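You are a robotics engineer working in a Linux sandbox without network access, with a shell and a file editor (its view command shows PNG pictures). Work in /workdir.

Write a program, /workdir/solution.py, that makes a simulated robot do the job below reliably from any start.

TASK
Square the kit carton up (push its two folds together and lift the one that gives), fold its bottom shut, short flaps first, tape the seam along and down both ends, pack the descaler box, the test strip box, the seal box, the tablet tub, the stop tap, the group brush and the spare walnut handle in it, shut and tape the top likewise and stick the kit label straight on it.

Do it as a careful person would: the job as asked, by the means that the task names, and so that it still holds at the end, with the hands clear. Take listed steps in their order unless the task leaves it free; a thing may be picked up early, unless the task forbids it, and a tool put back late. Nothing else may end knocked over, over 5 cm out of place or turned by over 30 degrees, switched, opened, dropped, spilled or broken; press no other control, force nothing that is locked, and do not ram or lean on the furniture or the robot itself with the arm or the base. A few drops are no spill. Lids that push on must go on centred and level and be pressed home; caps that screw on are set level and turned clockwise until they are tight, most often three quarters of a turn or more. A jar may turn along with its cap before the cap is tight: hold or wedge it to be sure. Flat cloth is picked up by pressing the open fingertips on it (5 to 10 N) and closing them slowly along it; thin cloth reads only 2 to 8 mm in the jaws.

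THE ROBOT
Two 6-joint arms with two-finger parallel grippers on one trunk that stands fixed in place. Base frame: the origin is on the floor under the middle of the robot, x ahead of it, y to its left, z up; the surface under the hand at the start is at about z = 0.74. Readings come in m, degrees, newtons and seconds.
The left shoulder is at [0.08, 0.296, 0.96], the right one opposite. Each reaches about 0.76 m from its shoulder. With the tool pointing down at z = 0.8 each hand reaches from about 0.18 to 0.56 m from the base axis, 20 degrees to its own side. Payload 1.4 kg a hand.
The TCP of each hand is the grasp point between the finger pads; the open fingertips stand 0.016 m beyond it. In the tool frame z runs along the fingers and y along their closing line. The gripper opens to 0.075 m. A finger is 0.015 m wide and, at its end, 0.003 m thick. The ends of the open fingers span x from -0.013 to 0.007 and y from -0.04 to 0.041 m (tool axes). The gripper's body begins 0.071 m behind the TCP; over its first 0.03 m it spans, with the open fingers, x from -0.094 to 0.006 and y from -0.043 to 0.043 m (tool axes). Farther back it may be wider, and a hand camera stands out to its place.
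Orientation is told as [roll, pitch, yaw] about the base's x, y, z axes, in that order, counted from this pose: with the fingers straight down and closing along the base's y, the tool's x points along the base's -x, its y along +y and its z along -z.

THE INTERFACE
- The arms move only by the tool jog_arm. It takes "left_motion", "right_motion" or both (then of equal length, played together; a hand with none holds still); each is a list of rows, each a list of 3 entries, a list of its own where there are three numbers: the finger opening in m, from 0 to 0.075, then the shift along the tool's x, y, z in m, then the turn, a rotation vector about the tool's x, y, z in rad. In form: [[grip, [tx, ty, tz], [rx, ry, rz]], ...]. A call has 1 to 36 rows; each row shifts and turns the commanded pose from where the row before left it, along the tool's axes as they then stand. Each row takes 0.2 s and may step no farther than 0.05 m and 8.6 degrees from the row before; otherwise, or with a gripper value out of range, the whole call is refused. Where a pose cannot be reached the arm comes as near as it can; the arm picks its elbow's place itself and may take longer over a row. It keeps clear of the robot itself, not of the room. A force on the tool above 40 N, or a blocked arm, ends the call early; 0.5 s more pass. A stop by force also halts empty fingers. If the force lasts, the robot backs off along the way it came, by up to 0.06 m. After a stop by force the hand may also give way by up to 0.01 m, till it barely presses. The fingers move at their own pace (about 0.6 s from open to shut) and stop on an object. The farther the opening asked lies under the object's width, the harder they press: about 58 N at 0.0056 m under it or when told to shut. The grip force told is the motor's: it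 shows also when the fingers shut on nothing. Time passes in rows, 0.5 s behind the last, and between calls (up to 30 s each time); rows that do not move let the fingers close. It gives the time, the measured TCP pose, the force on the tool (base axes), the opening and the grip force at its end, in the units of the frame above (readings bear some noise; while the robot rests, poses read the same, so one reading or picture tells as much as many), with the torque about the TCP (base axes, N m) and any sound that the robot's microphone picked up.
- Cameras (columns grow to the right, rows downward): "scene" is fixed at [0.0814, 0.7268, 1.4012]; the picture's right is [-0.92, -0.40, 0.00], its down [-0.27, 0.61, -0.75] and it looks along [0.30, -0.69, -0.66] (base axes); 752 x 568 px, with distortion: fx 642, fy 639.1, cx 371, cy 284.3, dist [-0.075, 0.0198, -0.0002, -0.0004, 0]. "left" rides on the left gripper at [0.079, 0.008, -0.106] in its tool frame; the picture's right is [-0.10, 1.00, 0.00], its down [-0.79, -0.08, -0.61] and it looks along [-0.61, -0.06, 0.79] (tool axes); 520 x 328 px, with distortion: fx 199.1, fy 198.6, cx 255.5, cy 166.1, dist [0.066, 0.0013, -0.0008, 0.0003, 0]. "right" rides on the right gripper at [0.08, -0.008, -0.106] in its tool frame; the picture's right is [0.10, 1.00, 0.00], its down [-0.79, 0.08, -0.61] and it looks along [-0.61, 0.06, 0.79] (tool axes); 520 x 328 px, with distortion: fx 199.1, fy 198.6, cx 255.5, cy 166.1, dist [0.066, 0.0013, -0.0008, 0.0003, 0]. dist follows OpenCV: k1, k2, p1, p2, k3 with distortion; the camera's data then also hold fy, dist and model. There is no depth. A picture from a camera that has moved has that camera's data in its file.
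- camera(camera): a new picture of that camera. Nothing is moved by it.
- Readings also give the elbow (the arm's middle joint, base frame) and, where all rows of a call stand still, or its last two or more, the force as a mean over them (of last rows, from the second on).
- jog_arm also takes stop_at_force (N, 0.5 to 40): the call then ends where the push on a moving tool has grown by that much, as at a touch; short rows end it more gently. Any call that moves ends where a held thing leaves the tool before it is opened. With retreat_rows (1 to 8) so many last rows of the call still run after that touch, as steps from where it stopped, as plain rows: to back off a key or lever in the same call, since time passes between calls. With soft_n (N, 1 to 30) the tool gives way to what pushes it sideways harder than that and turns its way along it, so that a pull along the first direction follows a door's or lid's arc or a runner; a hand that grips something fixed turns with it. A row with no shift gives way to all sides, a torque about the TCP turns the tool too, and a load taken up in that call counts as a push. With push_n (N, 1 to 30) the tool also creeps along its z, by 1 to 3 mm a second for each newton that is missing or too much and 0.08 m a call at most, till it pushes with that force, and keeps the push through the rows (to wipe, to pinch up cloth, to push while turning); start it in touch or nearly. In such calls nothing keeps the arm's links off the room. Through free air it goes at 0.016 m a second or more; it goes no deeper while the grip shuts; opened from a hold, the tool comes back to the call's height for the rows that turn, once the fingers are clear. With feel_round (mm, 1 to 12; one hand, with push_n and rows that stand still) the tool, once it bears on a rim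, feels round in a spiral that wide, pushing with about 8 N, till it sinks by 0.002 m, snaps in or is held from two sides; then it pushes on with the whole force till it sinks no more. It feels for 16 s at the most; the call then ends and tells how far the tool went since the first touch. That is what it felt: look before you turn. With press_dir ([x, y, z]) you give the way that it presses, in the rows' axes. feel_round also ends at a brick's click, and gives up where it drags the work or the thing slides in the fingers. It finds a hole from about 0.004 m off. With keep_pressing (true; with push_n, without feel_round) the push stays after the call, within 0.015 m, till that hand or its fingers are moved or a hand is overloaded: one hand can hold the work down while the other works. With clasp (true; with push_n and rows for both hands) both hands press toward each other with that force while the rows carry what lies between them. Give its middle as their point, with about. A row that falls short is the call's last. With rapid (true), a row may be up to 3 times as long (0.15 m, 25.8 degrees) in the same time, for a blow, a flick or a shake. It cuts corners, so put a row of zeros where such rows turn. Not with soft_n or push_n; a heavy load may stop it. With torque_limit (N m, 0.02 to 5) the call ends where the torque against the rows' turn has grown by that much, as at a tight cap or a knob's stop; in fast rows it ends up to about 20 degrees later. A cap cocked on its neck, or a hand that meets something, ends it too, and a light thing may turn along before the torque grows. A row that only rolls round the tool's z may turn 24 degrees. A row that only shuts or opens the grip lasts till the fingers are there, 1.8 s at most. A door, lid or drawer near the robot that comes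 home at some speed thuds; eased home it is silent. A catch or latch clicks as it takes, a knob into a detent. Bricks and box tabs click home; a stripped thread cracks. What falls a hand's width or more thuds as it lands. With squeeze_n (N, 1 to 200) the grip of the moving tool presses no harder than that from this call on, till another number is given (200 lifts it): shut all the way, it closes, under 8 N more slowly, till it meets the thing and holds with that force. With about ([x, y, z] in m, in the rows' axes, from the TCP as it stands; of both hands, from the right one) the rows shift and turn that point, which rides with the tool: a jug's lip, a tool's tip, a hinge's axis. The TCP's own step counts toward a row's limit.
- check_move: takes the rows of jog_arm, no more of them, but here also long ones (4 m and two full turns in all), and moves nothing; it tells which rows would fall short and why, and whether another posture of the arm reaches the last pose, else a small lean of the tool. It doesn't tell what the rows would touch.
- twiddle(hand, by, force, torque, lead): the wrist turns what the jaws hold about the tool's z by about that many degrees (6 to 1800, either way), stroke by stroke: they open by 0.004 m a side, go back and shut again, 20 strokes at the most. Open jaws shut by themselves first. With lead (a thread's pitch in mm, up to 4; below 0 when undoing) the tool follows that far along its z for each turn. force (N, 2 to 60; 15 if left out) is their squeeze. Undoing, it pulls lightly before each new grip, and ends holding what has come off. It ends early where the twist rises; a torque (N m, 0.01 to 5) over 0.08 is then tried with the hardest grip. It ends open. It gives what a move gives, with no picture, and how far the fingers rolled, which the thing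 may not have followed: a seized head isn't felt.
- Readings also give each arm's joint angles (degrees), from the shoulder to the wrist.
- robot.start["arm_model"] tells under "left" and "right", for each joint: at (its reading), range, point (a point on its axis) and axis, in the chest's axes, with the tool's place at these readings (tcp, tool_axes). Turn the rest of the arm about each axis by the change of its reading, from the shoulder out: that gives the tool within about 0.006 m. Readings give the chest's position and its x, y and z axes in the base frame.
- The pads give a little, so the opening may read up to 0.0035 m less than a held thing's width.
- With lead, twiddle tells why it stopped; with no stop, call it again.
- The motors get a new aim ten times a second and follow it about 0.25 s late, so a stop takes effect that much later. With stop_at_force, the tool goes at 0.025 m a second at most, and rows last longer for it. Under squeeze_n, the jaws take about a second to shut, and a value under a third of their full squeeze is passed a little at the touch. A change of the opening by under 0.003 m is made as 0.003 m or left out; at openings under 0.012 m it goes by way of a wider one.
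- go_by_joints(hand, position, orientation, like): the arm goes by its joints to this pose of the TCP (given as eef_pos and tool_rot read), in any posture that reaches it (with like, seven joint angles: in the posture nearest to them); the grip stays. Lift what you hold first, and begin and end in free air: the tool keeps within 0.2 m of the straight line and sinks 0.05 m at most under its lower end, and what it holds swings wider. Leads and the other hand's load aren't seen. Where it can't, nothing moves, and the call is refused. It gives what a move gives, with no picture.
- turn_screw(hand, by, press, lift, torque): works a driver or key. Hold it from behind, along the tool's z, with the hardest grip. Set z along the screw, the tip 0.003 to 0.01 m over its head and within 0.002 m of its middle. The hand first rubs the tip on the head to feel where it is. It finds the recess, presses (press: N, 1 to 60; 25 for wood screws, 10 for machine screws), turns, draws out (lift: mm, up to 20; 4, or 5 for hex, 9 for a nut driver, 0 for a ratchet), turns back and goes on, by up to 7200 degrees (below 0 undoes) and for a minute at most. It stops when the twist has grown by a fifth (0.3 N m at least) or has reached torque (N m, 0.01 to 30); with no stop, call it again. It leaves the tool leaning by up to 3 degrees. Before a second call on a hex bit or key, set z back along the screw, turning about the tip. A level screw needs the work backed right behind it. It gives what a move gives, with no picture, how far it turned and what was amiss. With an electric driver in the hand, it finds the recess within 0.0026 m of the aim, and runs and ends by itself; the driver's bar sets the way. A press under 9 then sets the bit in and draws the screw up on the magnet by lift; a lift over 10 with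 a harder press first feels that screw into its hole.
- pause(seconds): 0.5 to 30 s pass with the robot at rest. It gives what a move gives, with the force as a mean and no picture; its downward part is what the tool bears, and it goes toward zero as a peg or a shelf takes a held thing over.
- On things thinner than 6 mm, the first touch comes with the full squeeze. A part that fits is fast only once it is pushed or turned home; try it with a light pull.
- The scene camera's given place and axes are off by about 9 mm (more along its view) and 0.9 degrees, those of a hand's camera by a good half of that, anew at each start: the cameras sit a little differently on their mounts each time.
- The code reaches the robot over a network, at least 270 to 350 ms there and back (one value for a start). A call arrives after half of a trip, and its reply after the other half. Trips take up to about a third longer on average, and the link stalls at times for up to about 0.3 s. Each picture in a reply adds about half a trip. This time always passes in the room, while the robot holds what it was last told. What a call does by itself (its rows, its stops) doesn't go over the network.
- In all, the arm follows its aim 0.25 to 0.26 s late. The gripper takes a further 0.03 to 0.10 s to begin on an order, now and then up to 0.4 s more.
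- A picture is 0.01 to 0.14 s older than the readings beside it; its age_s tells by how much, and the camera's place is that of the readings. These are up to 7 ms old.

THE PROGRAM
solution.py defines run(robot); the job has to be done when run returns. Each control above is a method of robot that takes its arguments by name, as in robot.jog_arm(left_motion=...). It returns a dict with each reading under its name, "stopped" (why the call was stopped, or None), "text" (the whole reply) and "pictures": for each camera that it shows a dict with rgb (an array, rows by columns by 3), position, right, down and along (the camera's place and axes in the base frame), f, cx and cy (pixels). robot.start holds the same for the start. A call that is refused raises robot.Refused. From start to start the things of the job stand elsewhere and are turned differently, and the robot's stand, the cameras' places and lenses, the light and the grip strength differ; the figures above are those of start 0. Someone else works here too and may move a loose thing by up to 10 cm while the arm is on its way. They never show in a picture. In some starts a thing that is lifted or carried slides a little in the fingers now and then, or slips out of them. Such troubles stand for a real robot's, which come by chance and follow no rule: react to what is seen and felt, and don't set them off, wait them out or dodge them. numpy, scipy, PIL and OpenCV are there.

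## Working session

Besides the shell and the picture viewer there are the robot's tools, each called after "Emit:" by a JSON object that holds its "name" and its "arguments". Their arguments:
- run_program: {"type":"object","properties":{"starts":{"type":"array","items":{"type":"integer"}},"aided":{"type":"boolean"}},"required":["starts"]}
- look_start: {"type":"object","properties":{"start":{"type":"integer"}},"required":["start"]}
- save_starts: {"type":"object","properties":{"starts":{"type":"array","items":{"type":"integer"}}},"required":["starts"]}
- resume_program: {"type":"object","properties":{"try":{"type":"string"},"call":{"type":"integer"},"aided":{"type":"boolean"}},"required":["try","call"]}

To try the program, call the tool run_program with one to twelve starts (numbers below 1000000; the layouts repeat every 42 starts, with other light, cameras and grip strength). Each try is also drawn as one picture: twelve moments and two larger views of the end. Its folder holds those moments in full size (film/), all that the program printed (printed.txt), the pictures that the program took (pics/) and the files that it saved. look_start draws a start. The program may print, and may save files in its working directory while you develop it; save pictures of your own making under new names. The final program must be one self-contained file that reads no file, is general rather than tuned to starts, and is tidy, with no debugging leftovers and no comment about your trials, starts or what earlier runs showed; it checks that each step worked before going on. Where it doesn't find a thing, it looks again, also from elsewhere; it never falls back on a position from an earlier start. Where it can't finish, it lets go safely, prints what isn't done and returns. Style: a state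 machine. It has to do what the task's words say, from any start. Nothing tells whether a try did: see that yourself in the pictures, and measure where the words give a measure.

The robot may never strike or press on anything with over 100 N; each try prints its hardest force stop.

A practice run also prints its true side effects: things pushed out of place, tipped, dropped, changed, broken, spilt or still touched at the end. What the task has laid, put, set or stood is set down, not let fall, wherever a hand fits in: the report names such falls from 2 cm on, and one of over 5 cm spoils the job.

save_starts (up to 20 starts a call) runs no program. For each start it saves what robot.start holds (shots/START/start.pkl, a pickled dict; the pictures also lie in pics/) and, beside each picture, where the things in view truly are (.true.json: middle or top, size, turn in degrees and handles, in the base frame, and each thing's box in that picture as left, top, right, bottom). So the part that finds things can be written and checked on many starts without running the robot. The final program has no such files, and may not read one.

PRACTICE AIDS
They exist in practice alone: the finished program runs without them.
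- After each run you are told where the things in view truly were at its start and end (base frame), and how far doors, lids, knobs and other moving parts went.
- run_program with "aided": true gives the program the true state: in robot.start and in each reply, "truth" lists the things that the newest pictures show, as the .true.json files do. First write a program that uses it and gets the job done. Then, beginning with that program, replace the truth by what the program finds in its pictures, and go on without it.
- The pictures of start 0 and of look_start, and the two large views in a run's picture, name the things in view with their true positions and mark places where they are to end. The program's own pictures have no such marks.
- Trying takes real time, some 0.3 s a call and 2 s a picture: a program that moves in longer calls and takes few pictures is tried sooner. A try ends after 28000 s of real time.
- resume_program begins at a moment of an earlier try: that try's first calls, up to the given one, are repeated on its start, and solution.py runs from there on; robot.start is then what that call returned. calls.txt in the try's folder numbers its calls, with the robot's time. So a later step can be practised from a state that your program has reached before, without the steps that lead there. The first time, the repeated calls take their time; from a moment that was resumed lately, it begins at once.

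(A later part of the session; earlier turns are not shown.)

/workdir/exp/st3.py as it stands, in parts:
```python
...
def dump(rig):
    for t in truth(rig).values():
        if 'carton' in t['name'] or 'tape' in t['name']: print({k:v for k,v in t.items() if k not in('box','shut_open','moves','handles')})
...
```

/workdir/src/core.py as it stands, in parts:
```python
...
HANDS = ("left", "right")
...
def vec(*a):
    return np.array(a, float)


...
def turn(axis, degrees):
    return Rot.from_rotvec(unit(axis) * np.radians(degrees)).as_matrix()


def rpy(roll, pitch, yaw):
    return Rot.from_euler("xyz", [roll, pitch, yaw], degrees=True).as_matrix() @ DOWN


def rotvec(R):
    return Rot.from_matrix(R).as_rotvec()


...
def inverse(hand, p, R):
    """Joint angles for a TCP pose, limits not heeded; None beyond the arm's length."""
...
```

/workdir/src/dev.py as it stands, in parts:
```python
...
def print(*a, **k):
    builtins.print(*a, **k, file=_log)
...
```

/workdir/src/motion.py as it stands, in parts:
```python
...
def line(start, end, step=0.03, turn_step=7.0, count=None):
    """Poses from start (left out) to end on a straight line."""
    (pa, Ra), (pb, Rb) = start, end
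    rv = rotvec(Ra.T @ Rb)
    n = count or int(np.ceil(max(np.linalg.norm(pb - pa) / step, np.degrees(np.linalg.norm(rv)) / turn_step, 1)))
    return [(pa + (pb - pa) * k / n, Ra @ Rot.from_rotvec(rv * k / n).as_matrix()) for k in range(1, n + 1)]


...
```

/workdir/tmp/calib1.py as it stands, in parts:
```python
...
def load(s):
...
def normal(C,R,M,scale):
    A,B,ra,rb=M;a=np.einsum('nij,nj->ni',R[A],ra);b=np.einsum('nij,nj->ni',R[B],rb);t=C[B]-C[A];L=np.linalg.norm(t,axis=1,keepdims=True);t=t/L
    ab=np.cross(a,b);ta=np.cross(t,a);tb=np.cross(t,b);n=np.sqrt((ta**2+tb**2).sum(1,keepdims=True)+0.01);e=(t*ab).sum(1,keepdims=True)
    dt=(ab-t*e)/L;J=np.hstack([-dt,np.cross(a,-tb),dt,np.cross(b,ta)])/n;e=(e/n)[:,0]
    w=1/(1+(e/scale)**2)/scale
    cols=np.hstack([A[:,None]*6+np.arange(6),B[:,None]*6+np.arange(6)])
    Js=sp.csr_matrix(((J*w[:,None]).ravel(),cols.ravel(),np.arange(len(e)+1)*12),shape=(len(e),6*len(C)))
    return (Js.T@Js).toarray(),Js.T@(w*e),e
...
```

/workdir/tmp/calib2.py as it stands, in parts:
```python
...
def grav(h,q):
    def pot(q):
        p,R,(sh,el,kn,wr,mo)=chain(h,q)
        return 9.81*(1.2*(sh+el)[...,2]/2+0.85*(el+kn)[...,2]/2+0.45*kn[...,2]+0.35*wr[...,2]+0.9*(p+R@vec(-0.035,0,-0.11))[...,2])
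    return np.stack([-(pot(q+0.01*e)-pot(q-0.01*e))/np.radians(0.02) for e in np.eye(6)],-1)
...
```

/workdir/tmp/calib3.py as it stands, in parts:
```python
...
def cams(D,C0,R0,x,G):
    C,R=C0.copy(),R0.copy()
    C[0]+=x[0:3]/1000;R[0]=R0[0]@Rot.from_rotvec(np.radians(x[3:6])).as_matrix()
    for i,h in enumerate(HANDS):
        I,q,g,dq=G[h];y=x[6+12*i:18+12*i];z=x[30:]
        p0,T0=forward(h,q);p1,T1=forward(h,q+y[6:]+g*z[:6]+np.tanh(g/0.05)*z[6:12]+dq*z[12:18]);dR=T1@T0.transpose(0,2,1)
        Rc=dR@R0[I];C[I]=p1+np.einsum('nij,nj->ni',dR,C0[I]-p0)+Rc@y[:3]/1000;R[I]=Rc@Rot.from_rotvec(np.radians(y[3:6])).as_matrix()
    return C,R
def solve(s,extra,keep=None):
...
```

```bash
cd /workdir; for f in st6 e41 e42; do echo "#### $f"; cat exp/$f.py; done; cat tmp/calib0.py tmp/calib1.py tmp/calib2.py tmp/calib3.py; cat mk.sh l.sh v.sh
```

```text
#### st6
ROLLER=vec(0.235,-0.033,0);GUN_COM=vec(0.115,0.01,0)
def gun_tool(t,flip,x=0.025):
    t=np.radians(t);return vec(x,0,-0.006),tool_axes(vec(np.sin(t),0,-np.cos(t)),flip*X)
def flat_gun(hp,yaw,grasp,dz=0,load=0):
    G=turn(Z,yaw);return loaded('right',(hp+G@grasp[0]+dz*Z,G@grasp[1]),(hp+G@GUN_COM+dz*Z,load*Z))
def regrasp(rig,yaw2=65,t2=20):
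    g,G,hp=find_gun(rig);yaw=g['yaw'];A=gun_tool(20,-1);B=gun_tool(t2,1)
    rig.grip['right']=0.06
    rig.swing(right=flat_gun(hp,yaw,A,0.08));rig.move('right',flat_gun(hp,yaw,A),step=0.015)
    rig.set_grip('right',0,squeeze_n=200);show(rig,'grip',['right'])
    rig.move('right',flat_gun(hp,yaw,A,0.0,4),flat_gun(hp,yaw,A,0.025,4),step=0.01)
    rig.move('right',*[flat_gun(hp,y,A,0.025,4) for y in np.linspace(yaw,yaw2,10)])
    rig.move('right',flat_gun(hp,yaw2,A,0.0,4),flat_gun(hp,yaw2,A),step=0.01);show(rig,'set',['right'])
    rig.set_grip('right',0.06);rig.move('right',flat_gun(hp,yaw2,A,0.09))
    rig.swing(right=flat_gun(hp,yaw2,B,0.09));rig.picture('right');g=truth(rig)['blue tape gun'];print(g)
    hp=vec(*g['handles'][0]);yaw2=g['yaw']
    rig.move('right',flat_gun(hp,yaw2,B),step=0.015)
    rig.set_grip('right',0);show(rig,'grip',['right'])
    rig.move('right',flat_gun(hp,yaw2,B,0.0,4),flat_gun(hp,yaw2,B,0.05,4),step=0.01)
    return B
def gun_pose(grasp,p,alpha,v,F=0*Z):
    """roller centre at p, handle raised by alpha over the way of travel v; F is what the roller exerts"""
    a=np.radians(alpha);xg=-(np.cos(a)*v+np.sin(a)*Z);zg=np.cross(Z,v)
    G=np.column_stack([xg,np.cross(zg,xg),zg])
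    return loaded('right',(p+G@(grasp[0]-ROLLER),G@grasp[1]),(p+G@(GUN_COM-ROLLER),4*Z),(p,F))
def gun_rep(rig,grasp,tag,o,v):
    p,R=rig.pose('right');G=R@grasp[1].T;r=p+G@(ROLLER-grasp[0])-o;w=np.cross(Z,v)
    g=truth(rig).get('blue tape gun')
    print(f"{tag}: roller v{r@v:.3f} w{r@w:.3f} z{r[2]:.3f} alpha {np.degrees(np.arctan2(-G[2,0],-G[:,0]@v)):.0f} zg.z {G[2,2]:.2f} F{rig.force('right').round(0)} g{rig.gap('right')*1000:.0f}",rig.last['stopped'] or '',*[f"{k}={v}" for k,v in rig.last.items() if 'sound' in k or 'heard' in k])
def hold_pose(top,u,at,V,dz=0,kap=28):
    R=flap_axes(np.cross(Z,u),u,0,kap);tip=top+at*u+dz*Z
    return loaded('left',(tip-0.016*R[:,2],R),(tip,-V*Z))
def hold_flaps(rig,top,u,at=-0.075):
    rig.grip['left']=0.06
    rig.swing(left=hold_pose(top,u,at,0,0.08))
    rig.move('left',hold_pose(top,u,at,0,0.04),hold_pose(top,u,at,6,0.02),hold_pose(top,u,at,14),step=0.01);show(rig,'hold',['left']);parts(rig)
def true_roller(rig,grasp):
    g=truth(rig).get('blue tape gun')
    if not g or not g.get('handles'): return None
    p,R=rig.pose('right');G=R@grasp[1].T;hp=vec(*g['handles'][0]);a=unit(G@vec(0.0937,0.0177,0));b=unit(vec(*g['centre'])-hp)
    k=np.cross(a,b);G=Rot.from_rotvec(k).as_matrix()@G
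    return hp+G@ROLLER
class Stroke:
    def __init__(s,rig,grasp,o,v):
        s.rig,s.grasp,s.o,s.v=rig,grasp,o,v;s.A=np.array([v,np.cross(Z,v),Z]);s.off=np.zeros(3);s.heard=[]
    def at(s):
        p,R=s.rig.pose('right');return s.A@(p+R@s.grasp[1].T@(ROLLER-s.grasp[0])-s.o)
    def go(s,a,z,al,H=0,V=0,free=None,gain=0.6):
        want=vec(a,0,z)
        s.rig.move('right',gun_pose(s.grasp,s.o+(want+s.off)@s.A,al,s.v,H*s.v-V*Z),step=0.012,turn_step=5)
        e=want-s.at()
        if free is not None: e[free]=0;s.off[free]*=0.5
        s.off=np.clip(s.off+gain*e,-0.04,0.04)
        p,R=s.rig.pose('right');G=R@s.grasp[1].T
        print(f"  want {a*1000:.0f},{z*1000:.0f} a{al:.0f} H{H:.0f} V{V:.0f} at {(s.at()*1000).round().astype(int)} a{np.degrees(np.arctan2(-G[2,0],-G[:,0]@s.v)):.0f} off {(s.off*1000).round().astype(int)}",s.rig.last['stopped'] or '',s.rig.last.get('heard') or '',*(truth(s.rig).get('kit carton',{}).get('centre',[])))
        return s.at()
GUN_BALLS=np.array([[x,0,0,0.018] for x in (-0.05,-0.02,0.01,0.04)]+[[0.075,0.005,0,0.034],[0.19,-0.018,0,0.034],[0.228,-0.024,0,0.034]]+[[0.135+0.03*np.cos(a),0.027+0.03*np.sin(a),0,0.034] for a in np.arange(0,6.2,1.05)])
def side_pose(top,u,V,dz=0,H=0,at=-0.02,lean=30):
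    w=np.cross(Z,u);R=tool_axes(-Z-np.tan(np.radians(lean))*w+0.25*u,-w);tip=top+at*u+0.06*w+dz*Z
    return loaded('left',(tip-0.016*R[:,2],R),(tip,-V*Z+H*u))
def gun_balls(grasp): return np.c_[(GUN_BALLS[:,:3]-grasp[0])@grasp[1],GUN_BALLS[:,3]]
#### e41
def run(robot):
    rig=Rig(robot);rig.picture('scene');c,u,w=box(rig);top=c+0.053*Z;v=-u;B=gun_tool(5,1);rig.grip['right']=0
    rig.held['right']=gun_balls(B);rig.blocks['carton']=block(c,bearing(u),(0.25,0.18),top[2]+0.05)
    r=0.0115;e=-0.122-r
    p,R=rig.pose('left');rig.move('left',(p-0.02*R[:,2]+0.03*v,R),(p-0.02*R[:,2]+0.06*v+0.02*Z,R));parts(rig)
    rig.swing(right=gun_pose(B,top+(e-0.04)*v-0.03*Z,100,v));rig.picture('right');rig.last=robot.pause(seconds=1)
    S=Stroke(rig,B,top.copy(),v);d=true_roller(rig,B)-(S.o+S.at()@S.A);print('true-read',S.A@d);d=d*(np.linalg.norm(d)<0.05)
    hold_flaps(rig,top,u,0.005);rig.blocks['carton']=block(c,bearing(u),(0.25,0.18),top[2])
    S.o=top-d
    for k in range(2): S.go(e-0.025,-0.055,106)
    S.go(e-0.005,-0.055,106);S.go(e,-0.055,106,3,0,0)
    hp=lambda H:loaded('left',hold_pose(top,u,0.005,0),(top,-16*Z+H*u))
    rig.move('left',hp(4));e=S.go(e,-0.055,106,7,0,0)[0]
    for z in (-0.045,-0.035,-0.025,-0.015,-0.006): S.go(e,z,106,7,0,0)
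    for a,z,H,V in ((0.001,0.001,6.5,0),(0.004,0.007,5.5,2),(0.010,0.011,4,4),(0.018,r,2,6),(0.03,r,2,8),(0.04,r,2,10)): S.go(e+a,z,106-a*300,H,V,2 if a>0.015 else 0)
    rig.move('left',hp(0))
    rig.picture('scene');parts(rig)
    p,R=rig.pose('left');rig.move('left',(p+0.01*Z,R),(p+0.04*Z+0.02*v,R),step=0.02);parts(rig)
    rig.grip['left']=0.03;rig.move('left',side_pose(top,u,0,0.03),side_pose(top,u,0,0.0),side_pose(top,u,14),step=0.015);show(rig,'side');rig.picture('scene');parts(rig)
    for a in np.arange(e+0.055,0.105,0.018): at=S.go(a,r,np.interp(a,[e+0.04,0.1],[92,42]),2,7,2)
    rig.picture('scene');parts(rig);z0=at[2]
    for k in range(14):
        a+=0.005;at=S.go(a,z0,42,2,6,2)
        if at[2]<z0-0.008: break
    e=at[0];z=at[2];S.off[0]=0
    rig.move('left',side_pose(top,u,16,H=-3))
    while z>z0-0.065:
        z-=0.01;S.go(e,z,40,-7,2,0)
    rig.picture('scene')
    for al in (48,56,63,70):
        S.go(e+max(0,0.0314*np.cos(np.radians(112.5-al))-r),z,al,-6,0,0)
        if 'snap' in str(rig.last.get('heard')): break
    rig.move('left',side_pose(top,u,16))
    S.go(e+0.04,z,al);rig.picture('scene');parts(rig)
    p,R=rig.pose('left');rig.move('left',(p+0.01*Z,R),(p+0.04*Z+0.02*v,R),step=0.02);parts(rig)
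    rig.swing(right=gun_pose(B,vec(0.5,-0.36,0.9),90,heading(110)))
    rig.move('left',(p+0.07*Z+0.1*v,R))
    rig.swing(left=lookat('left',top+0.12*v,0.25,-45,45));rig.picture('left');rig.picture('scene');parts(rig)
    rig.swing(left=(vec(0.35,0.25,1.0),DOWN));rig.picture('scene')
#### e42
def run(robot):
    rig=Rig(robot);rng=np.random.default_rng(start_no());rig.blocks['all']=block(vec(0.6,0,0),0,(0.8,1.4),0.83);rig.blocks['card']=block(vec(0.85,0,0),0,(0.36,0.8),1.05)
    park={h:(vec(0.22,0.42*SIDE[h],1.02),DOWN) for h in HANDS};D=[]
    def shot(c):
        p=rig.picture(c);D.append(dict(cam=c,q=None if c=='scene' else rig.joints(c),read={k:v for k,v in rig.last.items() if k not in('pictures','text')},**p))
    rig.swing(**park);shot('scene')
    for h in HANDS:
        P=[]
        while len(P)<26:
            t=vec(rng.uniform(0.45,0.85),rng.uniform(-0.25,0.25),rng.uniform(0.74,0.95));c=vec(rng.uniform(0.15,0.55),SIDE[h]*rng.uniform(-0.15,0.5),rng.uniform(0.92,1.25))
            d=t-c;n=np.linalg.norm(d)
            pose=lookat(h,t,n,bearing(d),np.degrees(np.arcsin(-d[2]/n)),rng.uniform(-100,100))
            if slack(h,*pose)>6 and rig.room(h,inverse(h,*pose))[0]>0.04: P.append(pose)
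        while P:
            k=int(np.argmin([joint_distance(rig.joints(h),inverse(h,*p)) for p in P]))
            try: rig.swing(**{h:P.pop(k)})
            except Trouble: continue
            robot.pause(seconds=0.5);shot(h)
        rig.swing(**{h:park[h]})
    pickle.dump(D,open('cal.pkl','wb'))
import pickle,sys,time
exec(open('src/core.py').read())
np.set_printoptions(suppress=True,linewidth=200,precision=2)
def feats(p):
    g=cv2.cvtColor(p['rgb'],cv2.COLOR_RGB2GRAY)
    k,d=cv2.SIFT_create(1200,contrastThreshold=0.015).detectAndCompute(g,None)
    uv=np.array([x.pt for x in k])-0.25;d=np.sqrt(d/d.sum(1,keepdims=True))
    K=np.array([[p['f'],0,p['cx']],[0,p['fy'],p['cy']],[0,0,1]])
    n=cv2.undistortPoints(uv[:,None],K,np.array(p['dist'],float))[:,0]
    r=np.c_[n,np.ones(len(n))];return uv,r/np.linalg.norm(r,axis=1,keepdims=True),d
def match(a,b):
    S=a[2]@b[2].T;j=S.argmax(1);i=np.arange(len(j));best=S[i,j];mut=S.argmax(0)[j]==i;S[i,j]=-1
    ok=mut&(1-best<0.64*(1-S.max(1)));return i[ok],j[ok]
for s in sys.argv[1:]:
    D=pickle.load(open(f'runs/068_start{s}/cal.pkl','rb'));t=time.time()
    F=[feats(p) for p in D];print([len(f[0]) for f in F],time.time()-t)
    M=[]
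    for a in range(len(D)):
        for b in range(a):
            i,j=match(F[a],F[b]);ok=np.linalg.norm(F[a][0][i]-F[b][0][j],axis=1)>3
            if ok.sum()>=6: M.append((a,b,i[ok],j[ok]))
    print(len(M),sum(len(m[2]) for m in M),'scene',sum(len(m[2]) for m in M if m[1]==0),time.time()-t)
    pickle.dump(([{k:v for k,v in p.items() if k!='rgb'} for p in D],[f[:2] for f in F],M),open(f'tmp/m{s}.pkl','wb'))
import pickle,sys,time
import scipy.sparse as sp
exec(open('src/core.py').read())
np.set_printoptions(suppress=True,linewidth=200,precision=2)
def load(s):
    D,F,M=pickle.load(open(f'tmp/m{s}.pkl','rb'))
    A=np.concatenate([np.full(len(m[2]),m[0]) for m in M]);B=np.concatenate([np.full(len(m[2]),m[1]) for m in M])
    ra=np.vstack([F[m[0]][1][m[2]] for m in M]);rb=np.vstack([F[m[1]][1][m[3]] for m in M])
    ua=np.vstack([F[m[0]][0][m[2]] for m in M]);ub=np.vstack([F[m[1]][0][m[3]] for m in M])
    fing=lambda u,I:(I>0)&(u[:,1]>130)&(np.abs(u[:,0]-280)<200)&((u[:,1]>250)|(np.abs(np.abs(u[:,0]-262)-60-(u[:,1]-130)*0.5)<15+(u[:,1]-130)*0.55))
    ok=~fing(ua,A)&~fing(ub,B)
    C=np.array([p['position'] for p in D]);R=np.array([Rot.from_matrix(np.array([p['right'],p['down'],p['along']]).T).as_matrix() for p in D])
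    ok&=np.linalg.norm(C[A]-C[B],axis=1)>0.03
    return D,C,R,(A[ok],B[ok],ra[ok],rb[ok])
def normal(C,R,M,scale):
    A,B,ra,rb=M;a=np.einsum('nij,nj->ni',R[A],ra);b=np.einsum('nij,nj->ni',R[B],rb);t=C[B]-C[A];L=np.linalg.norm(t,axis=1,keepdims=True);t=t/L
    ab=np.cross(a,b);ta=np.cross(t,a);tb=np.cross(t,b);n=np.sqrt((ta**2+tb**2).sum(1,keepdims=True)+0.01);e=(t*ab).sum(1,keepdims=True)
    dt=(ab-t*e)/L;J=np.hstack([-dt,np.cross(a,-tb),dt,np.cross(b,ta)])/n;e=(e/n)[:,0]
    w=1/(1+(e/scale)**2)/scale
    cols=np.hstack([A[:,None]*6+np.arange(6),B[:,None]*6+np.arange(6)])
    Js=sp.csr_matrix(((J*w[:,None]).ravel(),cols.ravel(),np.arange(len(e)+1)*12),shape=(len(e),6*len(C)))
    return (Js.T@Js).toarray(),Js.T@(w*e),e
def free(C0,R0,M):
    C,R=C0.copy(),R0.copy();W=np.tile([1/0.01]*3+[1/0.05]*3,len(C))**2
    for scale in np.geomspace(0.08,0.002,25):
        H,g,e=normal(C,R,M,scale);x=np.c_[C-C0,rotvec(R@R0.transpose(0,2,1))].ravel()
        d=-np.linalg.solve(H*0.1+np.diag(W),g*0.1+W*x).reshape(-1,6);C+=d[:,:3];R=Rot.from_rotvec(d[:,3:]).as_matrix()@R
    print('inl',(np.abs(e)<0.005).mean(),'med px',np.median(np.abs(e))*199)
    return C,R
if __name__=='__main__':
  for s in sys.argv[1:]:
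    D,C0,R0,M=load(s);t=time.time();C,R=free(C0,R0,M);print(len(M[0]),time.time()-t)
    pickle.dump((C,R),open(f'tmp/f{s}.pkl','wb'))
    for k,p in enumerate(D):
        if s!=sys.argv[1] or k%2: continue
        if k==0: print('scene',(C[0]-C0[0])*1000,np.degrees(rotvec(R[0]@R0[0].T)));continue
        h=p['cam'];pt,Rt=vec(*p['read'][h+'_eef_pos']),rpy(*p['read'][h+'_tool_rot']);dR=R[k]@R0[k].T
        print(h[0],p['q'].round(0),inverse(h,C[k]+dR@(pt-C0[k]),dR@Rt)-inverse(h,pt,Rt),(C[k]-C0[k])*1000)
exec(open('tmp/calib1.py').read().split("if __name__")[0])
def grav(h,q):
    def pot(q):
        p,R,(sh,el,kn,wr,mo)=chain(h,q)
        return 9.81*(1.2*(sh+el)[...,2]/2+0.85*(el+kn)[...,2]/2+0.45*kn[...,2]+0.35*wr[...,2]+0.9*(p+R@vec(-0.035,0,-0.11))[...,2])
    return np.stack([-(pot(q+0.01*e)-pot(q-0.01*e))/np.radians(0.02) for e in np.eye(6)],-1)
def data(s):
    D,C0,R0,M=load(s);C,R=pickle.load(open(f'tmp/f{s}.pkl','rb'));out={}
    for h in HANDS:
        I=[k for k,p in enumerate(D) if p['cam']==h];q=np.array([D[k]['q'] for k in I])
        out[h]=dict(q=q,C0=C0[I],R0=R0[I],C=C[I],R=R[I],g=grav(h,q),dq=np.sign(np.diff(q,axis=0,prepend=q[:1]*0+q.mean(0))))
    return out
def fit(dat,feat,show=False):
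    B={h:feat(d) for h,d in dat.items()};nf=B['left'].shape[-1];n=6*nf+6
    def res(x):
        out=[];S=Rot.from_rotvec(x[-7:-4]/100).as_matrix()
        for i,(h,d) in enumerate(dat.items()):
            y=x[i*n:(i+1)*n];dq=(B[h]*y[6:].reshape(6,nf)).sum(-1)
            p0,T0=forward(h,d['q']);p1,T1=forward(h,d['q']+dq);dR=T1@T0.transpose(0,2,1)
            Rc=dR@d['R0'];Cc=p1+np.einsum('nij,nj->ni',dR,d['C0']-p0)+Rc@y[:3]/1000;Rc=Rc@Rot.from_rotvec(np.radians(y[3:6])).as_matrix()
            Cm=(d['C']-vec(0.4,0,1))@S.T*(1+x[-1]/100)+vec(0.4,0,1)+x[-4:-1]/1000;Rm=S@d['R']
            out.append(np.c_[(Cm-Cc)*1000,np.degrees(rotvec(Rm@Rc.transpose(0,2,1)))*4])
        return np.vstack(out)
    r=least_squares(lambda x:np.r_[res(x).ravel(),x*0.1],np.zeros(2*n+7),loss='soft_l1',f_scale=2);e=res(r.x)
    k=np.sqrt(e.size/(e.size-len(r.x)))
    print(f' mm {np.sqrt((e[:,:3]**2).sum(1).mean())*k:.1f} deg {np.sqrt((e[:,3:]**2).sum(1).mean())/4*k:.2f}',end=' |')
    if show:
        print()
        for i in range(2): print(r.x[i*n:i*n+6]);print(r.x[i*n+6:(i+1)*n].reshape(6,nf).T)
        print(r.x[-7:])
    return r.x,e
one=lambda d:np.ones_like(d['q']);S=lambda d,k:np.sin(np.radians(d['q']*k));Cc=lambda d,k:np.cos(np.radians(d['q']*k))
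if __name__=='__main__':
  DD=[data(s) for s in (14,8,3)]
  for name,f in dict(const=lambda d:[one(d)],grav=lambda d:[one(d),d['g']],dirn=lambda d:[one(d),d['dq']],lin=lambda d:[one(d),d['q']/60],h1=lambda d:[one(d),S(d,1),Cc(d,1)],h2=lambda d:[one(d),S(d,2),Cc(d,2)],h3=lambda d:[one(d),S(d,3),Cc(d,3)],sg=lambda d:[one(d),np.tanh(d['g']/0.05)],gd=lambda d:[one(d),d['g'],d['dq']],gds=lambda d:[one(d),d['g'],d['dq'],np.tanh(d['g']/0.05)]).items():
    print(name,end=':')
    for dat in DD: fit(dat,lambda d:np.stack(f(d),-1))
    print()
exec(open("tmp/calib2.py").read().split("\nif __name__")[0])
def cams(D,C0,R0,x,G):
    C,R=C0.copy(),R0.copy()
    C[0]+=x[0:3]/1000;R[0]=R0[0]@Rot.from_rotvec(np.radians(x[3:6])).as_matrix()
    for i,h in enumerate(HANDS):
        I,q,g,dq=G[h];y=x[6+12*i:18+12*i];z=x[30:]
        p0,T0=forward(h,q);p1,T1=forward(h,q+y[6:]+g*z[:6]+np.tanh(g/0.05)*z[6:12]+dq*z[12:18]);dR=T1@T0.transpose(0,2,1)
        Rc=dR@R0[I];C[I]=p1+np.einsum('nij,nj->ni',dR,C0[I]-p0)+Rc@y[:3]/1000;R[I]=Rc@Rot.from_rotvec(np.radians(y[3:6])).as_matrix()
    return C,R
def solve(s,extra,keep=None):
    D,C0,R0,M=load(s);G={}
    if keep is not None:
        ok=np.isin(M[0],keep)&np.isin(M[1],keep);M=tuple(m[ok] for m in M)
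    for h in HANDS:
        I=[k for k,p in enumerate(D) if p['cam']==h];q=np.array([D[k]['q'] for k in I]);G[h]=I,q,grav(h,q),np.sign(np.diff(q,axis=0,prepend=q[:1]))
    sig=np.r_[[8]*3,[0.8]*3,([4]*3+[0.5]*3+[2]*6)*2,extra];x=np.zeros(len(sig))
    for scale in np.geomspace(0.08,0.003,22):
        C,R=cams(D,C0,R0,x,G);H,g,e=normal(C,R,M,scale)
        J=[]
        for d in np.eye(len(x))*0.01:
            C1,R1=cams(D,C0,R0,x+d,G);J.append(np.c_[C1-C,rotvec(R1@R.transpose(0,2,1))].ravel()/0.01)
        J=np.array(J);x-=np.linalg.solve(J@H@J.T*0.1+np.diag(sig**-2.),J@g*0.1+x*sig**-2.)
    return x,e
if __name__=='__main__':
  for s in (14,8,3):
    for extra in ([1e-4]*18,[0.5]*6+[1e-4]*12,[0.5]*18):
        x,e=solve(s,extra);print(s,'inl %.3f med %.3f'%((np.abs(e)<0.005).mean(),np.median(np.abs(e))*199),'scene',x[:6]);print('   L',x[6:18],'R',x[18:30]);print('   ',x[30:])
        pickle.dump(x,open(f'tmp/x{s}_{int(sum(extra))}.pkl','wb'))
#!/bin/bash
# usage: mk.sh exp.py  -> solution.py from the parts plus an experiment
cd /workdir; cat $(cat src/ORDER | sed 's#^#src/#') src/dev.py "$@" src/devtail.py > solution.py && python3 -m py_compile solution.py
#!/bin/bash
# l.sh [n] : logs of the newest n runs (or $R)
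for R in ${R:-$(ls -d /workdir/runs/* | sort -V | tail -${1:-1})}; do echo "== $(basename $R)"; cut -c1-${W:-220} $R/log.txt | tail -${T:-400}; grep -v '^$' $R/printed.txt | tail -12; done
#!/bin/bash
# v.sh out cols scale glob...   montage from the newest run (or $R)
R=${R:-$(ls -d /workdir/runs/* | sort -V | tail -1)}; o=$1; c=$2; s=$3; shift 3
cd $R; python3 /workdir/tools_montage.py /workdir/tmp/$o.png $c $s $(for g in "$@"; do ls $g; done)
```

View /workdir/start0/pics/000_scene.png

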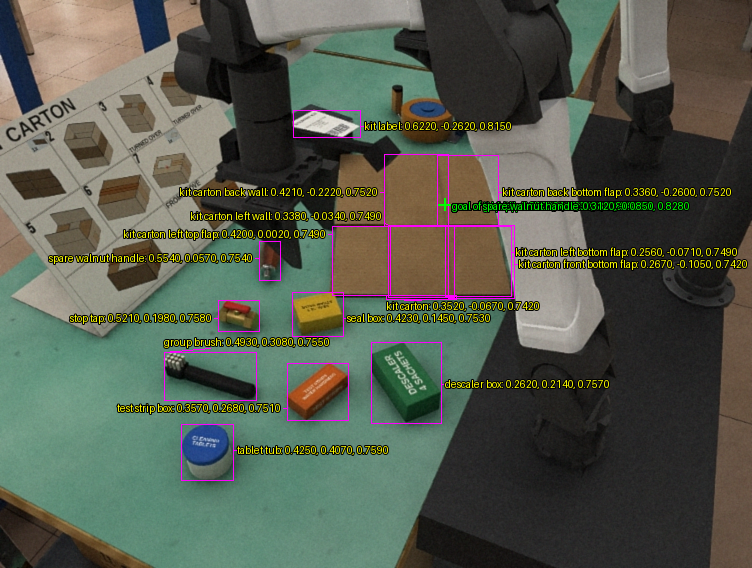

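```bash
cd /workdir; ls runs | tail -12; ls runs/068_start14 runs/068_start14/pics | head -30; ls shots/3 shots/3/pics; python3 -c "
import json
for t in json.load(open('shots/3/pics/000_scene.true.json')): print(t)
" 2>&1 | cut -c1-420 | head -40
```

```text
059_start14
060_start14
061_start14
062_start14
063_start14
064_start14
065_start14
066_start14
067_start14
068_start14
068_start3
068_start8
runs/068_start14:
cal.pkl
calls.txt
film
film.png
log.txt
pics
printed.txt
rec.pkl
solution.py

runs/068_start14/pics:
000_left.json
000_left.png
000_right.json
000_right.png
000_scene.json
000_scene.png
004_scene.json
004_scene.png
007_left.json
007_left.png
011_left.json
011_left.png
015_left.json
015_left.png
019_left.json
019_left.png
022_left.json
022_left.png
shots/3:
pics
start.pkl

shots/3/pics:
000_left.json
000_left.png
000_left.true.json
000_right.json
000_right.png
000_right.true.json
000_scene.json
000_scene.png
000_scene.true.json
time_s
things
```

```bash
cd /workdir; python3 -c "
import json
for t in json.load(open('shots/3/pics/000_scene.true.json'))['things']: print(t)
" 2>&1 | cut -c1-330 | head -40; cat tmp/calib6.py; ls runs/068_start14/pics | wc -l; cat runs/068_start14/pics/011_left.json
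```

```text
{'name': 'kit carton', 'centre': [0.34, -0.158, 0.742], 'size': [0.24, 0.101, 0.004], 'yaw': -80.0, 'tilt': 0, 'foot_top_z': [0.74, 0.744]}
{'name': 'descaler box', 'centre': [0.374, 0.074, 0.757], 'size': [0.095, 0.048, 0.034], 'yaw': 102.0, 'tilt': 0, 'foot_top_z': [0.74, 0.774]}
{'name': 'kit carton inside', 'top': [0.296, -0.166, 0.828], 'size': [0.228, 0.158], 'yaw': -80.0}
{'name': 'test strip box', 'centre': [0.248, 0.134, 0.751], 'size': [0.075, 0.034, 0.022], 'yaw': -142.0, 'tilt': 0, 'foot_top_z': [0.74, 0.762], 'box': [258, 267, 279, 294]}
{'name': 'seal box', 'centre': [0.554, 0.106, 0.753], 'size': [0.06, 0.05, 0.026], 'yaw': 170.0, 'tilt': 0, 'foot_top_z': [0.74, 0.766], 'box': [358, 232, 377, 244]}
{'name': 'tablet tub', 'centre': [0.377, 0.232, 0.759], 'size': [0.052, 0.052, 0.039], 'yaw': -21.0, 'tilt': 0, 'foot_top_z': [0.74, 0.779], 'box': [276, 225, 295, 247]}
{'name': 'stop tap', 'centre': [0.501, 0.2, 0.758], 'size': [0.052, 0.024, 0.036], 'yaw': 17.0, 'tilt': 0, 'foot_top_z': [0.74, 0.776]}
{'name': 'group brush', 'centre': [0.582, -0.017, 0.755], 'size': [0.127, 0.022, 0.03], 'yaw': 146.0, 'tilt': 0, 'foot_top_z': [0.74, 0.77], 'box': [415, 246, 424, 253]}
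{'name': 'spare walnut handle', 'centre': [0.541, -0.151, 0.754], 'size': [0.115, 0.032, 0.028], 'yaw': -87.0, 'tilt': 0, 'foot_top_z': [0.74, 0.768], 'box': [407, 270, 441, 298]}
{'name': 'kit label', 'centre': [0.566, -0.343, 0.815], 'size': [0.076, 0.114, 0.0], 'yaw': -116.0, 'tilt': 0, 'foot_top_z': [0.814, 0.816], 'box': [461, 292, 516, 325]}
{'name': 'kit carton left wall', 'centre': [0.334, -0.124, 0.749], 'moves': 'turns', 'axis': [-0.99, -0.17, 0.0], 'pivot': [0.348, -0.207, 0.75], 'now': 2.0, 'shut_open': [90.0, 0.0], 'box': [332, 295, 395, 349]}
{'name': 'kit carton front bottom flap', 'centre': [0.248, -0.174, 0.742], 'handles': [[0.207, -0.141, 0.742]], 'moves': 'turns', 'axis': [-0.17, 0.99, 0.0], 'pivot': [0.29, -0.167, 0.742], 'now': 0.0, 'shut_open': [90.0, 0.0], 'box': [336, 352, 370, 391]}
{'name': 'kit carton left bottom flap', 'centre': [0.245, -0.139, 0.749], 'handles': [[0.216, -0.171, 0.75]], 'moves': 'turns', 'axis': [0.17, -0.99, 0.03], 'pivot': [0.288, -0.131, 0.749], 'now': 0.0, 'shut_open': [90.0, 0.0], 'box': [331, 324, 370, 372]}
{'name': 'kit carton back wall', 'centre': [0.369, -0.326, 0.752], 'moves': 'turns', 'axis': [-0.99, -0.17, 0.0], 'pivot': [0.389, -0.444, 0.75], 'now': 178.0, 'shut_open': [90.0, 0.0], 'box': [370, 324, 477, 404]}
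{'name': 'kit carton back bottom flap', 'centre': [0.276, -0.341, 0.752], 'handles': [[0.248, -0.386, 0.752]], 'moves': 'turns', 'axis': [0.17, -0.99, 0.0], 'pivot': [0.319, -0.334, 0.752], 'now': 0.0, 'shut_open': [90.0, 0.0], 'box': [348, 351, 451, 429]}
{'name': 'kit carton front top flap', 'centre': [0.433, -0.142, 0.742], 'handles': [[0.467, -0.137, 0.742]], 'moves': 'turns', 'axis': [0.17, -0.99, 0.0], 'pivot': [0.39, -0.15, 0.742], 'now': 0.0, 'shut_open': [90.0, 0.0], 'box': [373, 280, 416, 325]}
exec(open("tmp/calib3.py").read().split("\nif __name__")[0])
import json
def corners(t):
    S=np.array([[a,b,c] for a in(-.5,.5) for b in(-.5,.5) for c in(-.5,.5)]);return vec(*t['centre'])+(S*t['size'])@turn(Z,t['yaw']).T
for s in (14,8,3):
  st=pickle.load(open(f'shots/{s}/start.pkl','rb'));names=['scene','left','right'];D=[st['pictures'][n] for n in names]
  C0=np.array([p['position'] for p in D]);R0=np.array([Rot.from_matrix(np.array([p['right'],p['down'],p['along']]).T).as_matrix() for p in D]);G={}
  for k,h in enumerate(HANDS): q=np.delete(st[h+'_joint angles'],2)[None];G[h]=[k+1],q,grav(h,q),q*0
  for j in (None,0,3,9):
    C,R=cams(D,C0,R0,pickle.load(open(f'tmp/x{s}_{j}.pkl','rb')),G) if j is not None else (C0,R0);o=f'{s} {j}'
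    for k,p in enumerate(D):
        K=np.array([[p['f'],0,p['cx']],[0,p['fy'],p['cy']],[0,0,1]]);E=[]
        for t in json.load(open(f'shots/{s}/pics/000_{names[k]}.true.json'))['things']:
            if 'box' not in t or not(t['name'].endswith(('box','label','flap','wall','carton'))) or 'size' not in t or 'yaw' not in t: continue
            P=(corners(t)-C[k])@R[k];u=cv2.projectPoints(P,np.zeros(3),np.zeros(3),K,np.array(p['dist'],float))[0][:,0];b=vec(*t['box'])
            if b[:2].min()<2 or b[2]>p['rgb'].shape[1]-2 or b[3]>p['rgb'].shape[0]-2: continue
            E.append(((u.min(0)+u.max(0))/2-(b[:2]+b[2:])/2)*P[:,2].mean()/p['f']*1000)
        o+=f' | {names[k]} n{len(E)} {np.mean(E,0).round(1)} sd {np.std(E,0).round(1)}' if E else ''
    print(o)
112
{"position": [0.397, 0.4234, 0.9828], "right": [0.6246, 0.7433, -0.2399], "down": [0.0444, 0.2728, 0.961], "along": [0.7797, -0.6109, 0.1374], "f": 199.1, "cx": 255.5, "cy": 166.1, "fy": 198.6, "dist": [0.066, 0.0013, -0.0008, 0.0003, 0], "model": "radial", "age_s": 0.039}
```

```bash
cd /workdir; cat > tmp/calib7.py <<'E'
exec(open("tmp/calib3.py").read().split("\nif __name__")[0])
import json
s=int(sys.argv[1]);j=sys.argv[2]
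D=pickle.load(open(f'runs/068_start{s}/cal.pkl','rb'));_,C0,R0,M=load(s);G={}
for h in HANDS:
    I=[k for k,p in enumerate(D) if p['cam']==h];q=np.array([D[k]['q'] for k in I]);G[h]=I,q,grav(h,q),np.sign(np.diff(q,axis=0,prepend=q[:1]))
C,R=cams(D,C0,R0,pickle.load(open(f'tmp/x{s}_{j}.pkl','rb')),G)
T={t['name']:t for t in json.load(open(f'shots/{s}/pics/000_scene.true.json'))['things']}
for n in('left','right'): T.update({t['name']:t for t in json.load(open(f'shots/{s}/pics/000_{n}.true.json'))['things']})
S=np.array([[a,b,c] for a in(-.5,.5) for b in(-.5,.5) for c in(-.5,.5)]);E=[(a,b) for a in range(8) for b in range(a) if np.abs(S[a]-S[b]).sum()==1]
tiles=[]
for name in ('descaler box','seal box','kit label'):
    t=T[name];W=vec(*t['centre'])+(S*t['size'])@turn(Z,t['yaw']).T;row=[]
    for k,p in enumerate(D):
        K=np.array([[p['f'],0,p['cx']],[0,p['fy'],p['cy']],[0,0,1]]);P=(W-C[k])@R[k]
        if P[:,2].min()<0.1: continue
        u=cv2.projectPoints(P,np.zeros(3),np.zeros(3),K,np.array(p['dist'],float))[0][:,0];m=u.mean(0)
        if k and not(60<m[0]<460 and 30<m[1]<130): continue
        if k and np.abs(P[:,:2]/P[:,2:]).max()>1.3: continue
        d=P[:,2].mean();z=110/(0.08*p['f']/d)
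        im=cv2.warpAffine(p['rgb'],np.array([[z,0,110-z*m[0]],[0,z,110-z*m[1]]]),(220,220),flags=cv2.INTER_CUBIC)
        v=(u-m)*z+110
        for a,b in E: cv2.line(im,tuple((v[a]*16).astype(int)),tuple((v[b]*16).astype(int)),(255,0,255),1,cv2.LINE_AA,4)
        cv2.putText(im,f'{k} {p["cam"][0]} {d:.2f}',(2,12),0,0.45,(255,255,0));row.append((d*(k>0),im))
    row=[r[1] for r in sorted(row,key=lambda r:r[0])][:6];tiles.append(np.hstack(row+[np.zeros((220,220,3),np.uint8)]*(6-len(row))))
cv2.imwrite('tmp/a.png',np.vstack(tiles)[...,::-1])
E
python3 tmp/calib7.py 14 9
```

```text
(no output)
```

View /workdir/tmp/a.png

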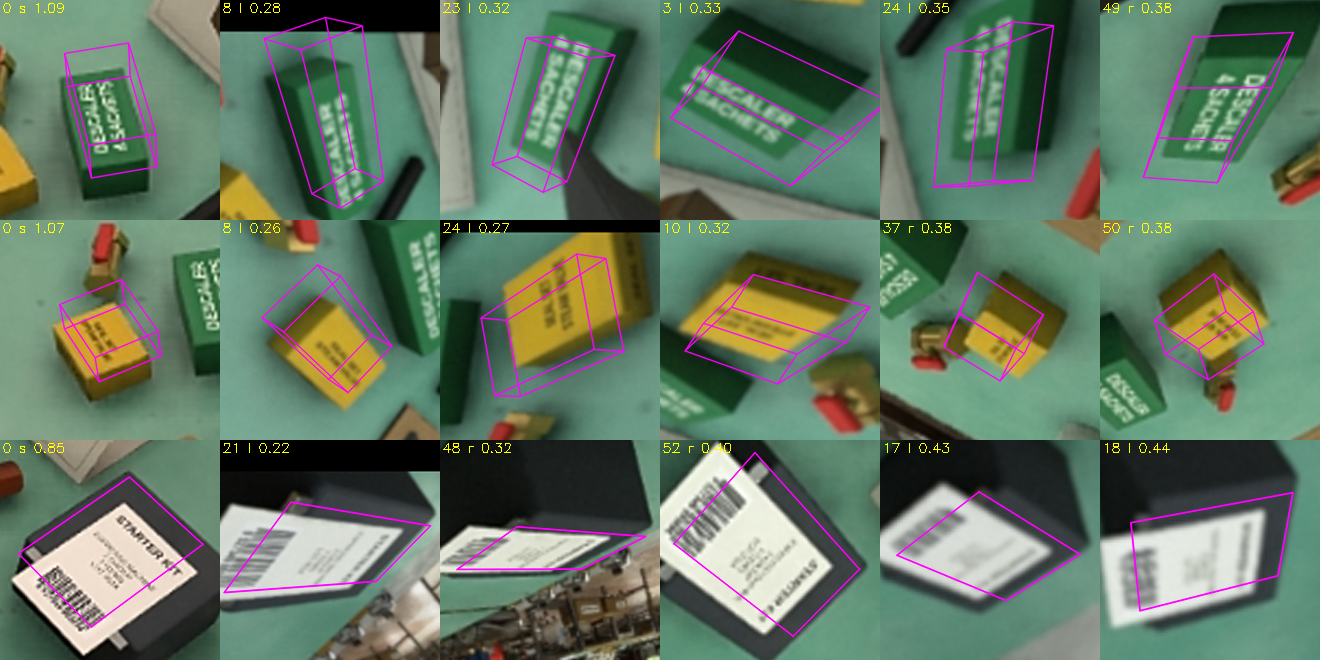

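```bash
cd /workdir; cat > tmp/calib8.py <<'E'
exec(open("tmp/calib3.py").read().split("\nif __name__")[0])
import json
from scipy.ndimage import map_coordinates
def true_edges(s):
    T={}
    for n in('scene','left','right'): T.update({t['name']:t for t in json.load(open(f'shots/{s}/pics/000_{n}.true.json'))['things']})
    P,Dr,N1,N2,ID=[],[],[],[],[]
    for j,name in enumerate(('descaler box','seal box','test strip box','kit label','kit carton')):
        t=T[name];A=turn(Z,t['yaw']);c=vec(*t['centre']);h=vec(*t['size'])/2
        if name=='kit carton': c=c+0.085*A[:,0]+0.005*Z;h=vec(0.205,0.137,0)
        for a,b in((0,1),(1,0)):
            for sg in(-1,1):
                if name=='kit carton' and a==1: continue
                for k in np.linspace(-.8,.8,7):
                    P.append(c+h[2]*Z+sg*h[a]*A[:,a]+k*h[b]*A[:,b]);Dr.append(A[:,b]);N1.append(sg*A[:,a]);ID.append(j)
    return map(np.array,(P,Dr,N1,ID))
def proj(p,C,R,W):
    P=(W-C)@R;n=P[:,:2]/np.maximum(P[:,2:],0.05);r=(n*n).sum(1,keepdims=True);k=p['dist']
    return n*(1+k[0]*r+k[1]*r*r)*[p['f'],p['fy']]+[p['cx'],p['cy']],P[:,2]
def align(s,C,R,D):
    P,Dr,N,ID=true_edges(s);x=vec(-15,0,0,0,0,0,0);o=vec(0.5,0,0.76)
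    W=lambda x,P:o+(P-o)@Rot.from_rotvec(x[3:6]/300).as_matrix().T*(1+x[6]/300)+x[:3]/1000
    ims=[cv2.GaussianBlur(p['rgb'].astype(np.float32),(0,0),0.8) for p in D]
    for reach in (0.012,0.012,0.008,0.005,0.004,0.003,0.003):
        obs=[]
        for k,p in enumerate(D):
            u,z=proj(p,C[k],R[k],W(x,P));u2,_=proj(p,C[k],R[k],W(x,P+0.002*Dr));t=u2-u;n=np.c_[t[:,1],-t[:,0]]/np.linalg.norm(t,axis=1,keepdims=True)
            ok=(z>0.12)&(z<(0.6 if k else 2))&(u[:,0]>15)&(u[:,0]<p['rgb'].shape[1]-15)&(u[:,1]>15)&(u[:,1]<(150 if k else 550))&(((C[k]-P)*N).sum(1)<0)&(ID!=4)
            if not ok.any(): continue
            st=np.linspace(-1,1,21)[None]*(reach*p['f']/z[ok,None]+1);q=u[ok,None]+st[...,None]*n[ok,None]
            S=lambda q:np.stack([map_coordinates(ims[k][...,c],q[...,::-1].transpose(2,0,1),order=1,mode='nearest') for c in range(3)],-1)
            g=np.linalg.norm(S(q+0.7*n[ok,None])-S(q-0.7*n[ok,None]),axis=-1);i=g.argmax(1);w=g**6;a=np.arange(len(i))
            good=(i>0)&(i<20)&(g.max(1)>12);e=u[ok]+((w*st).sum(1)/w.sum(1))[:,None]*n[ok]
            obs.append((k,np.flatnonzero(ok)[good],e[good],n[ok][good]))
        res=lambda x:np.concatenate([((proj(D[k],C[k],R[k],W(x,P[i]))[0]-e)*n).sum(1) for k,i,e,n in obs])
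        x=least_squares(res,x,loss='cauchy',f_scale=0.7).x;e=res(x)
    print(s,'shift',x,len(e),'med',np.median(np.abs(e)))
    S=Rot.from_rotvec(x[3:6]/300).as_matrix();return o+(C-o-x[:3]/1000)@S/(1+x[6]/300),S.T@R
if __name__=='__main__':
  for s in (14,8,3):
    D=pickle.load(open(f'runs/068_start{s}/cal.pkl','rb'));_,C0,R0,M=load(s);G={}
    for h in HANDS:
        I=[k for k,p in enumerate(D) if p['cam']==h];q=np.array([D[k]['q'] for k in I]);G[h]=I,q,grav(h,q),np.sign(np.diff(q,axis=0,prepend=q[:1]))
    align(s,*cams(D,C0,R0,pickle.load(open(f'tmp/x{s}_9.pkl','rb')),G),D)
    C,R=align(s,*pickle.load(open(f'tmp/f{s}.pkl','rb')),D);pickle.dump((C,R),open(f'tmp/t{s}.pkl','wb'))
    print('scene',(C[0]-C0[0])*1000,np.degrees(rotvec(R[0]@R0[0].T)))
    for h in HANDS:
        E=[]
        for k in G[h][0]:
            p=D[k];pt,Rt=vec(*p['read'][h+'_eef_pos']),rpy(*p['read'][h+'_tool_rot']);dR=R[k]@R0[k].T;pp=C[k]+dR@(pt-C0[k])
            E.append(np.r_[(pp-pt)*1000,(pp-pt)@Rt*1000,np.degrees(rotvec(dR))@Rt,inverse(h,pp,dR@Rt)-inverse(h,pt,Rt)])
        E=np.array(E);print(h,'mean',E.mean(0).round(1));print(h,'  sd',E.std(0).round(1))
E
python3 tmp/calib8.py
```

```text
14 shift [-16.3  -11.11  -2.13  -2.77   5.17  -3.75  -0.03] 921 med 0.27302419425503993
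14 shift [-17.34  10.18  -8.18  -4.59 -40.12 -12.25   4.71] 477 med 0.6380475378270307
scene [136.58 -19.18   8.03] [1.12 6.26 1.43]Traceback (most recent call last):
  File "/workdir/tmp/calib8.py", line 51, in <module>
    E.append(np.r_[(pp-pt)*1000,(pp-pt)@Rt*1000,np.degrees(rotvec(dR))@Rt,inverse(h,pp,dR@Rt)-inverse(h,pt,Rt)])
                                                                          ~~~~~~~~~~~~~~~~~~~^~~~~~~~~~~~~~~~~
TypeError: unsupported operand type(s) for -: 'NoneType' and 'float'
```

```bash
cd /workdir; python3 - <<'E'
s=open('tmp/calib8.py').read()
s=s.replace("""    align(s,*cams(D,C0,R0,pickle.load(open(f'tmp/x{s}_9.pkl','rb')),G),D)
    C,R=align(s,*pickle.load(open(f'tmp/f{s}.pkl','rb')),D);""","""    C1,R1=align(s,*cams(D,C0,R0,pickle.load(open(f'tmp/x{s}_9.pkl','rb')),G),D)
    C,R=C1.copy(),R1.copy();Wt=np.tile([1/0.004]*3+[1/0.01]*3,len(C))**2
    for scale in np.geomspace(0.005,0.002,6):
        H,g,e=normal(C,R,M,scale);x=np.c_[C-C1,rotvec(R@R1.transpose(0,2,1))].ravel()
        d=-np.linalg.solve(H*0.1+np.diag(Wt),g*0.1+Wt*x).reshape(-1,6);C+=d[:,:3];R=Rot.from_rotvec(d[:,3:]).as_matrix()@R
    C,R=align(s,C,R,D,0);""").replace("def align(s,C,R,D):","def align(s,C,R,D,x0=-15):").replace("x=vec(-15,0","x=vec(x0,0")
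open('tmp/calib8.py','w').write(s)
E
python3 tmp/calib8.py
```

```text
14 shift [-16.3  -11.11  -2.13  -2.77   5.17  -3.75  -0.03] 921 med 0.27302419425503993
14 shift [-0.43  0.18  0.06  0.08  0.05 -0.42 -0.34] 917 med 0.16796161483608243
scene [  2.8   -0.66 -15.04] [ 0.22  0.11 -0.32]
left mean [-3.4  1.7 -5.2  2.7 -5.7 -0.5  0.5  0.5 -2.3 -0.5  0.5 -0.7  2.3 -1.   1.8]
left   sd [3.9 3.4 7.3 4.5 7.1 3.2 1.5 1.1 1.7 0.5 0.8 1.8 1.4 0.7 0.9]
right mean [  0.6  -5.6 -19.   16.4  -0.9   9.1  -1.2   2.   -1.4  -1.1   2.    0.3   2.3  -1.6  -3.3]
right   sd [ 6.8  9.1  5.5  6.3 11.8  4.4  2.8  1.9  3.1  1.6  1.8  2.5  2.3  1.1  2. ]
8 shift [-5.01 -4.05 -7.69 -1.01  6.15 -1.54 -0.05] 541 med 0.2208536060640383
8 shift [-0.21  0.16  0.49  0.03 -0.14 -0.14 -0.42] 539 med 0.15431078189840172
scene [-13.83   6.35   2.  ] [ 0.11 -1.17  0.6 ]
left mean [-10.7   3.3   0.2   7.8  -5.1  -9.5  -0.9   0.1  -3.2   0.3  -1.7   1.6   1.1   1.5   3.5]
left   sd [2.6 6.8 2.7 1.1 2.3 1.7 0.5 0.9 0.4 2.1 1.4 1.8 1.7 1.8 1.9]
right mean [-2.9 -1.9 -3.4  4.2  0.  -0.8 -1.   0.2 -4.3 -0.4 -0.1  0.5  0.8 -1.  -4.9]
right   sd [1.8 1.9 1.7 1.9 3.2 0.9 0.5 0.6 0.7 0.8 0.5 0.6 1.1 0.6 0.7]
3 shift [ 1.43 12.38 -9.45 -0.41  5.54 11.22 -0.44] 654 med 0.2175567641870742
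3 shift [-0.25  0.27 -0.13 -0.67 -0.38 -0.62  0.5 ] 638 med 0.16133309595760942
scene [-55.88  17.65  -9.62] [-0.24 -1.16 -1.25]
left mean [ 0.5 -2.3 -1.  -4.8 -7.9  1.8  1.   0.1 -3.  -0.4  1.2 -1.8  1.5 -1.6  2.9]
left   sd [5.  4.1 8.3 2.8 3.  3.4 0.8 1.  1.  1.  1.3 2.5 1.3 0.8 0.9]
right mean [-13.6   6.7   5.7   1.9  14.  -11.9  -0.2  -2.    2.7   1.8  -3.2   3.6  -2.8   1.5   3.6]
right   sd [5.3 7.9 6.  5.  4.2 2.4 2.1 1.1 1.6 2.2 1.9 2.4 2.1 1.7 2.2]
```

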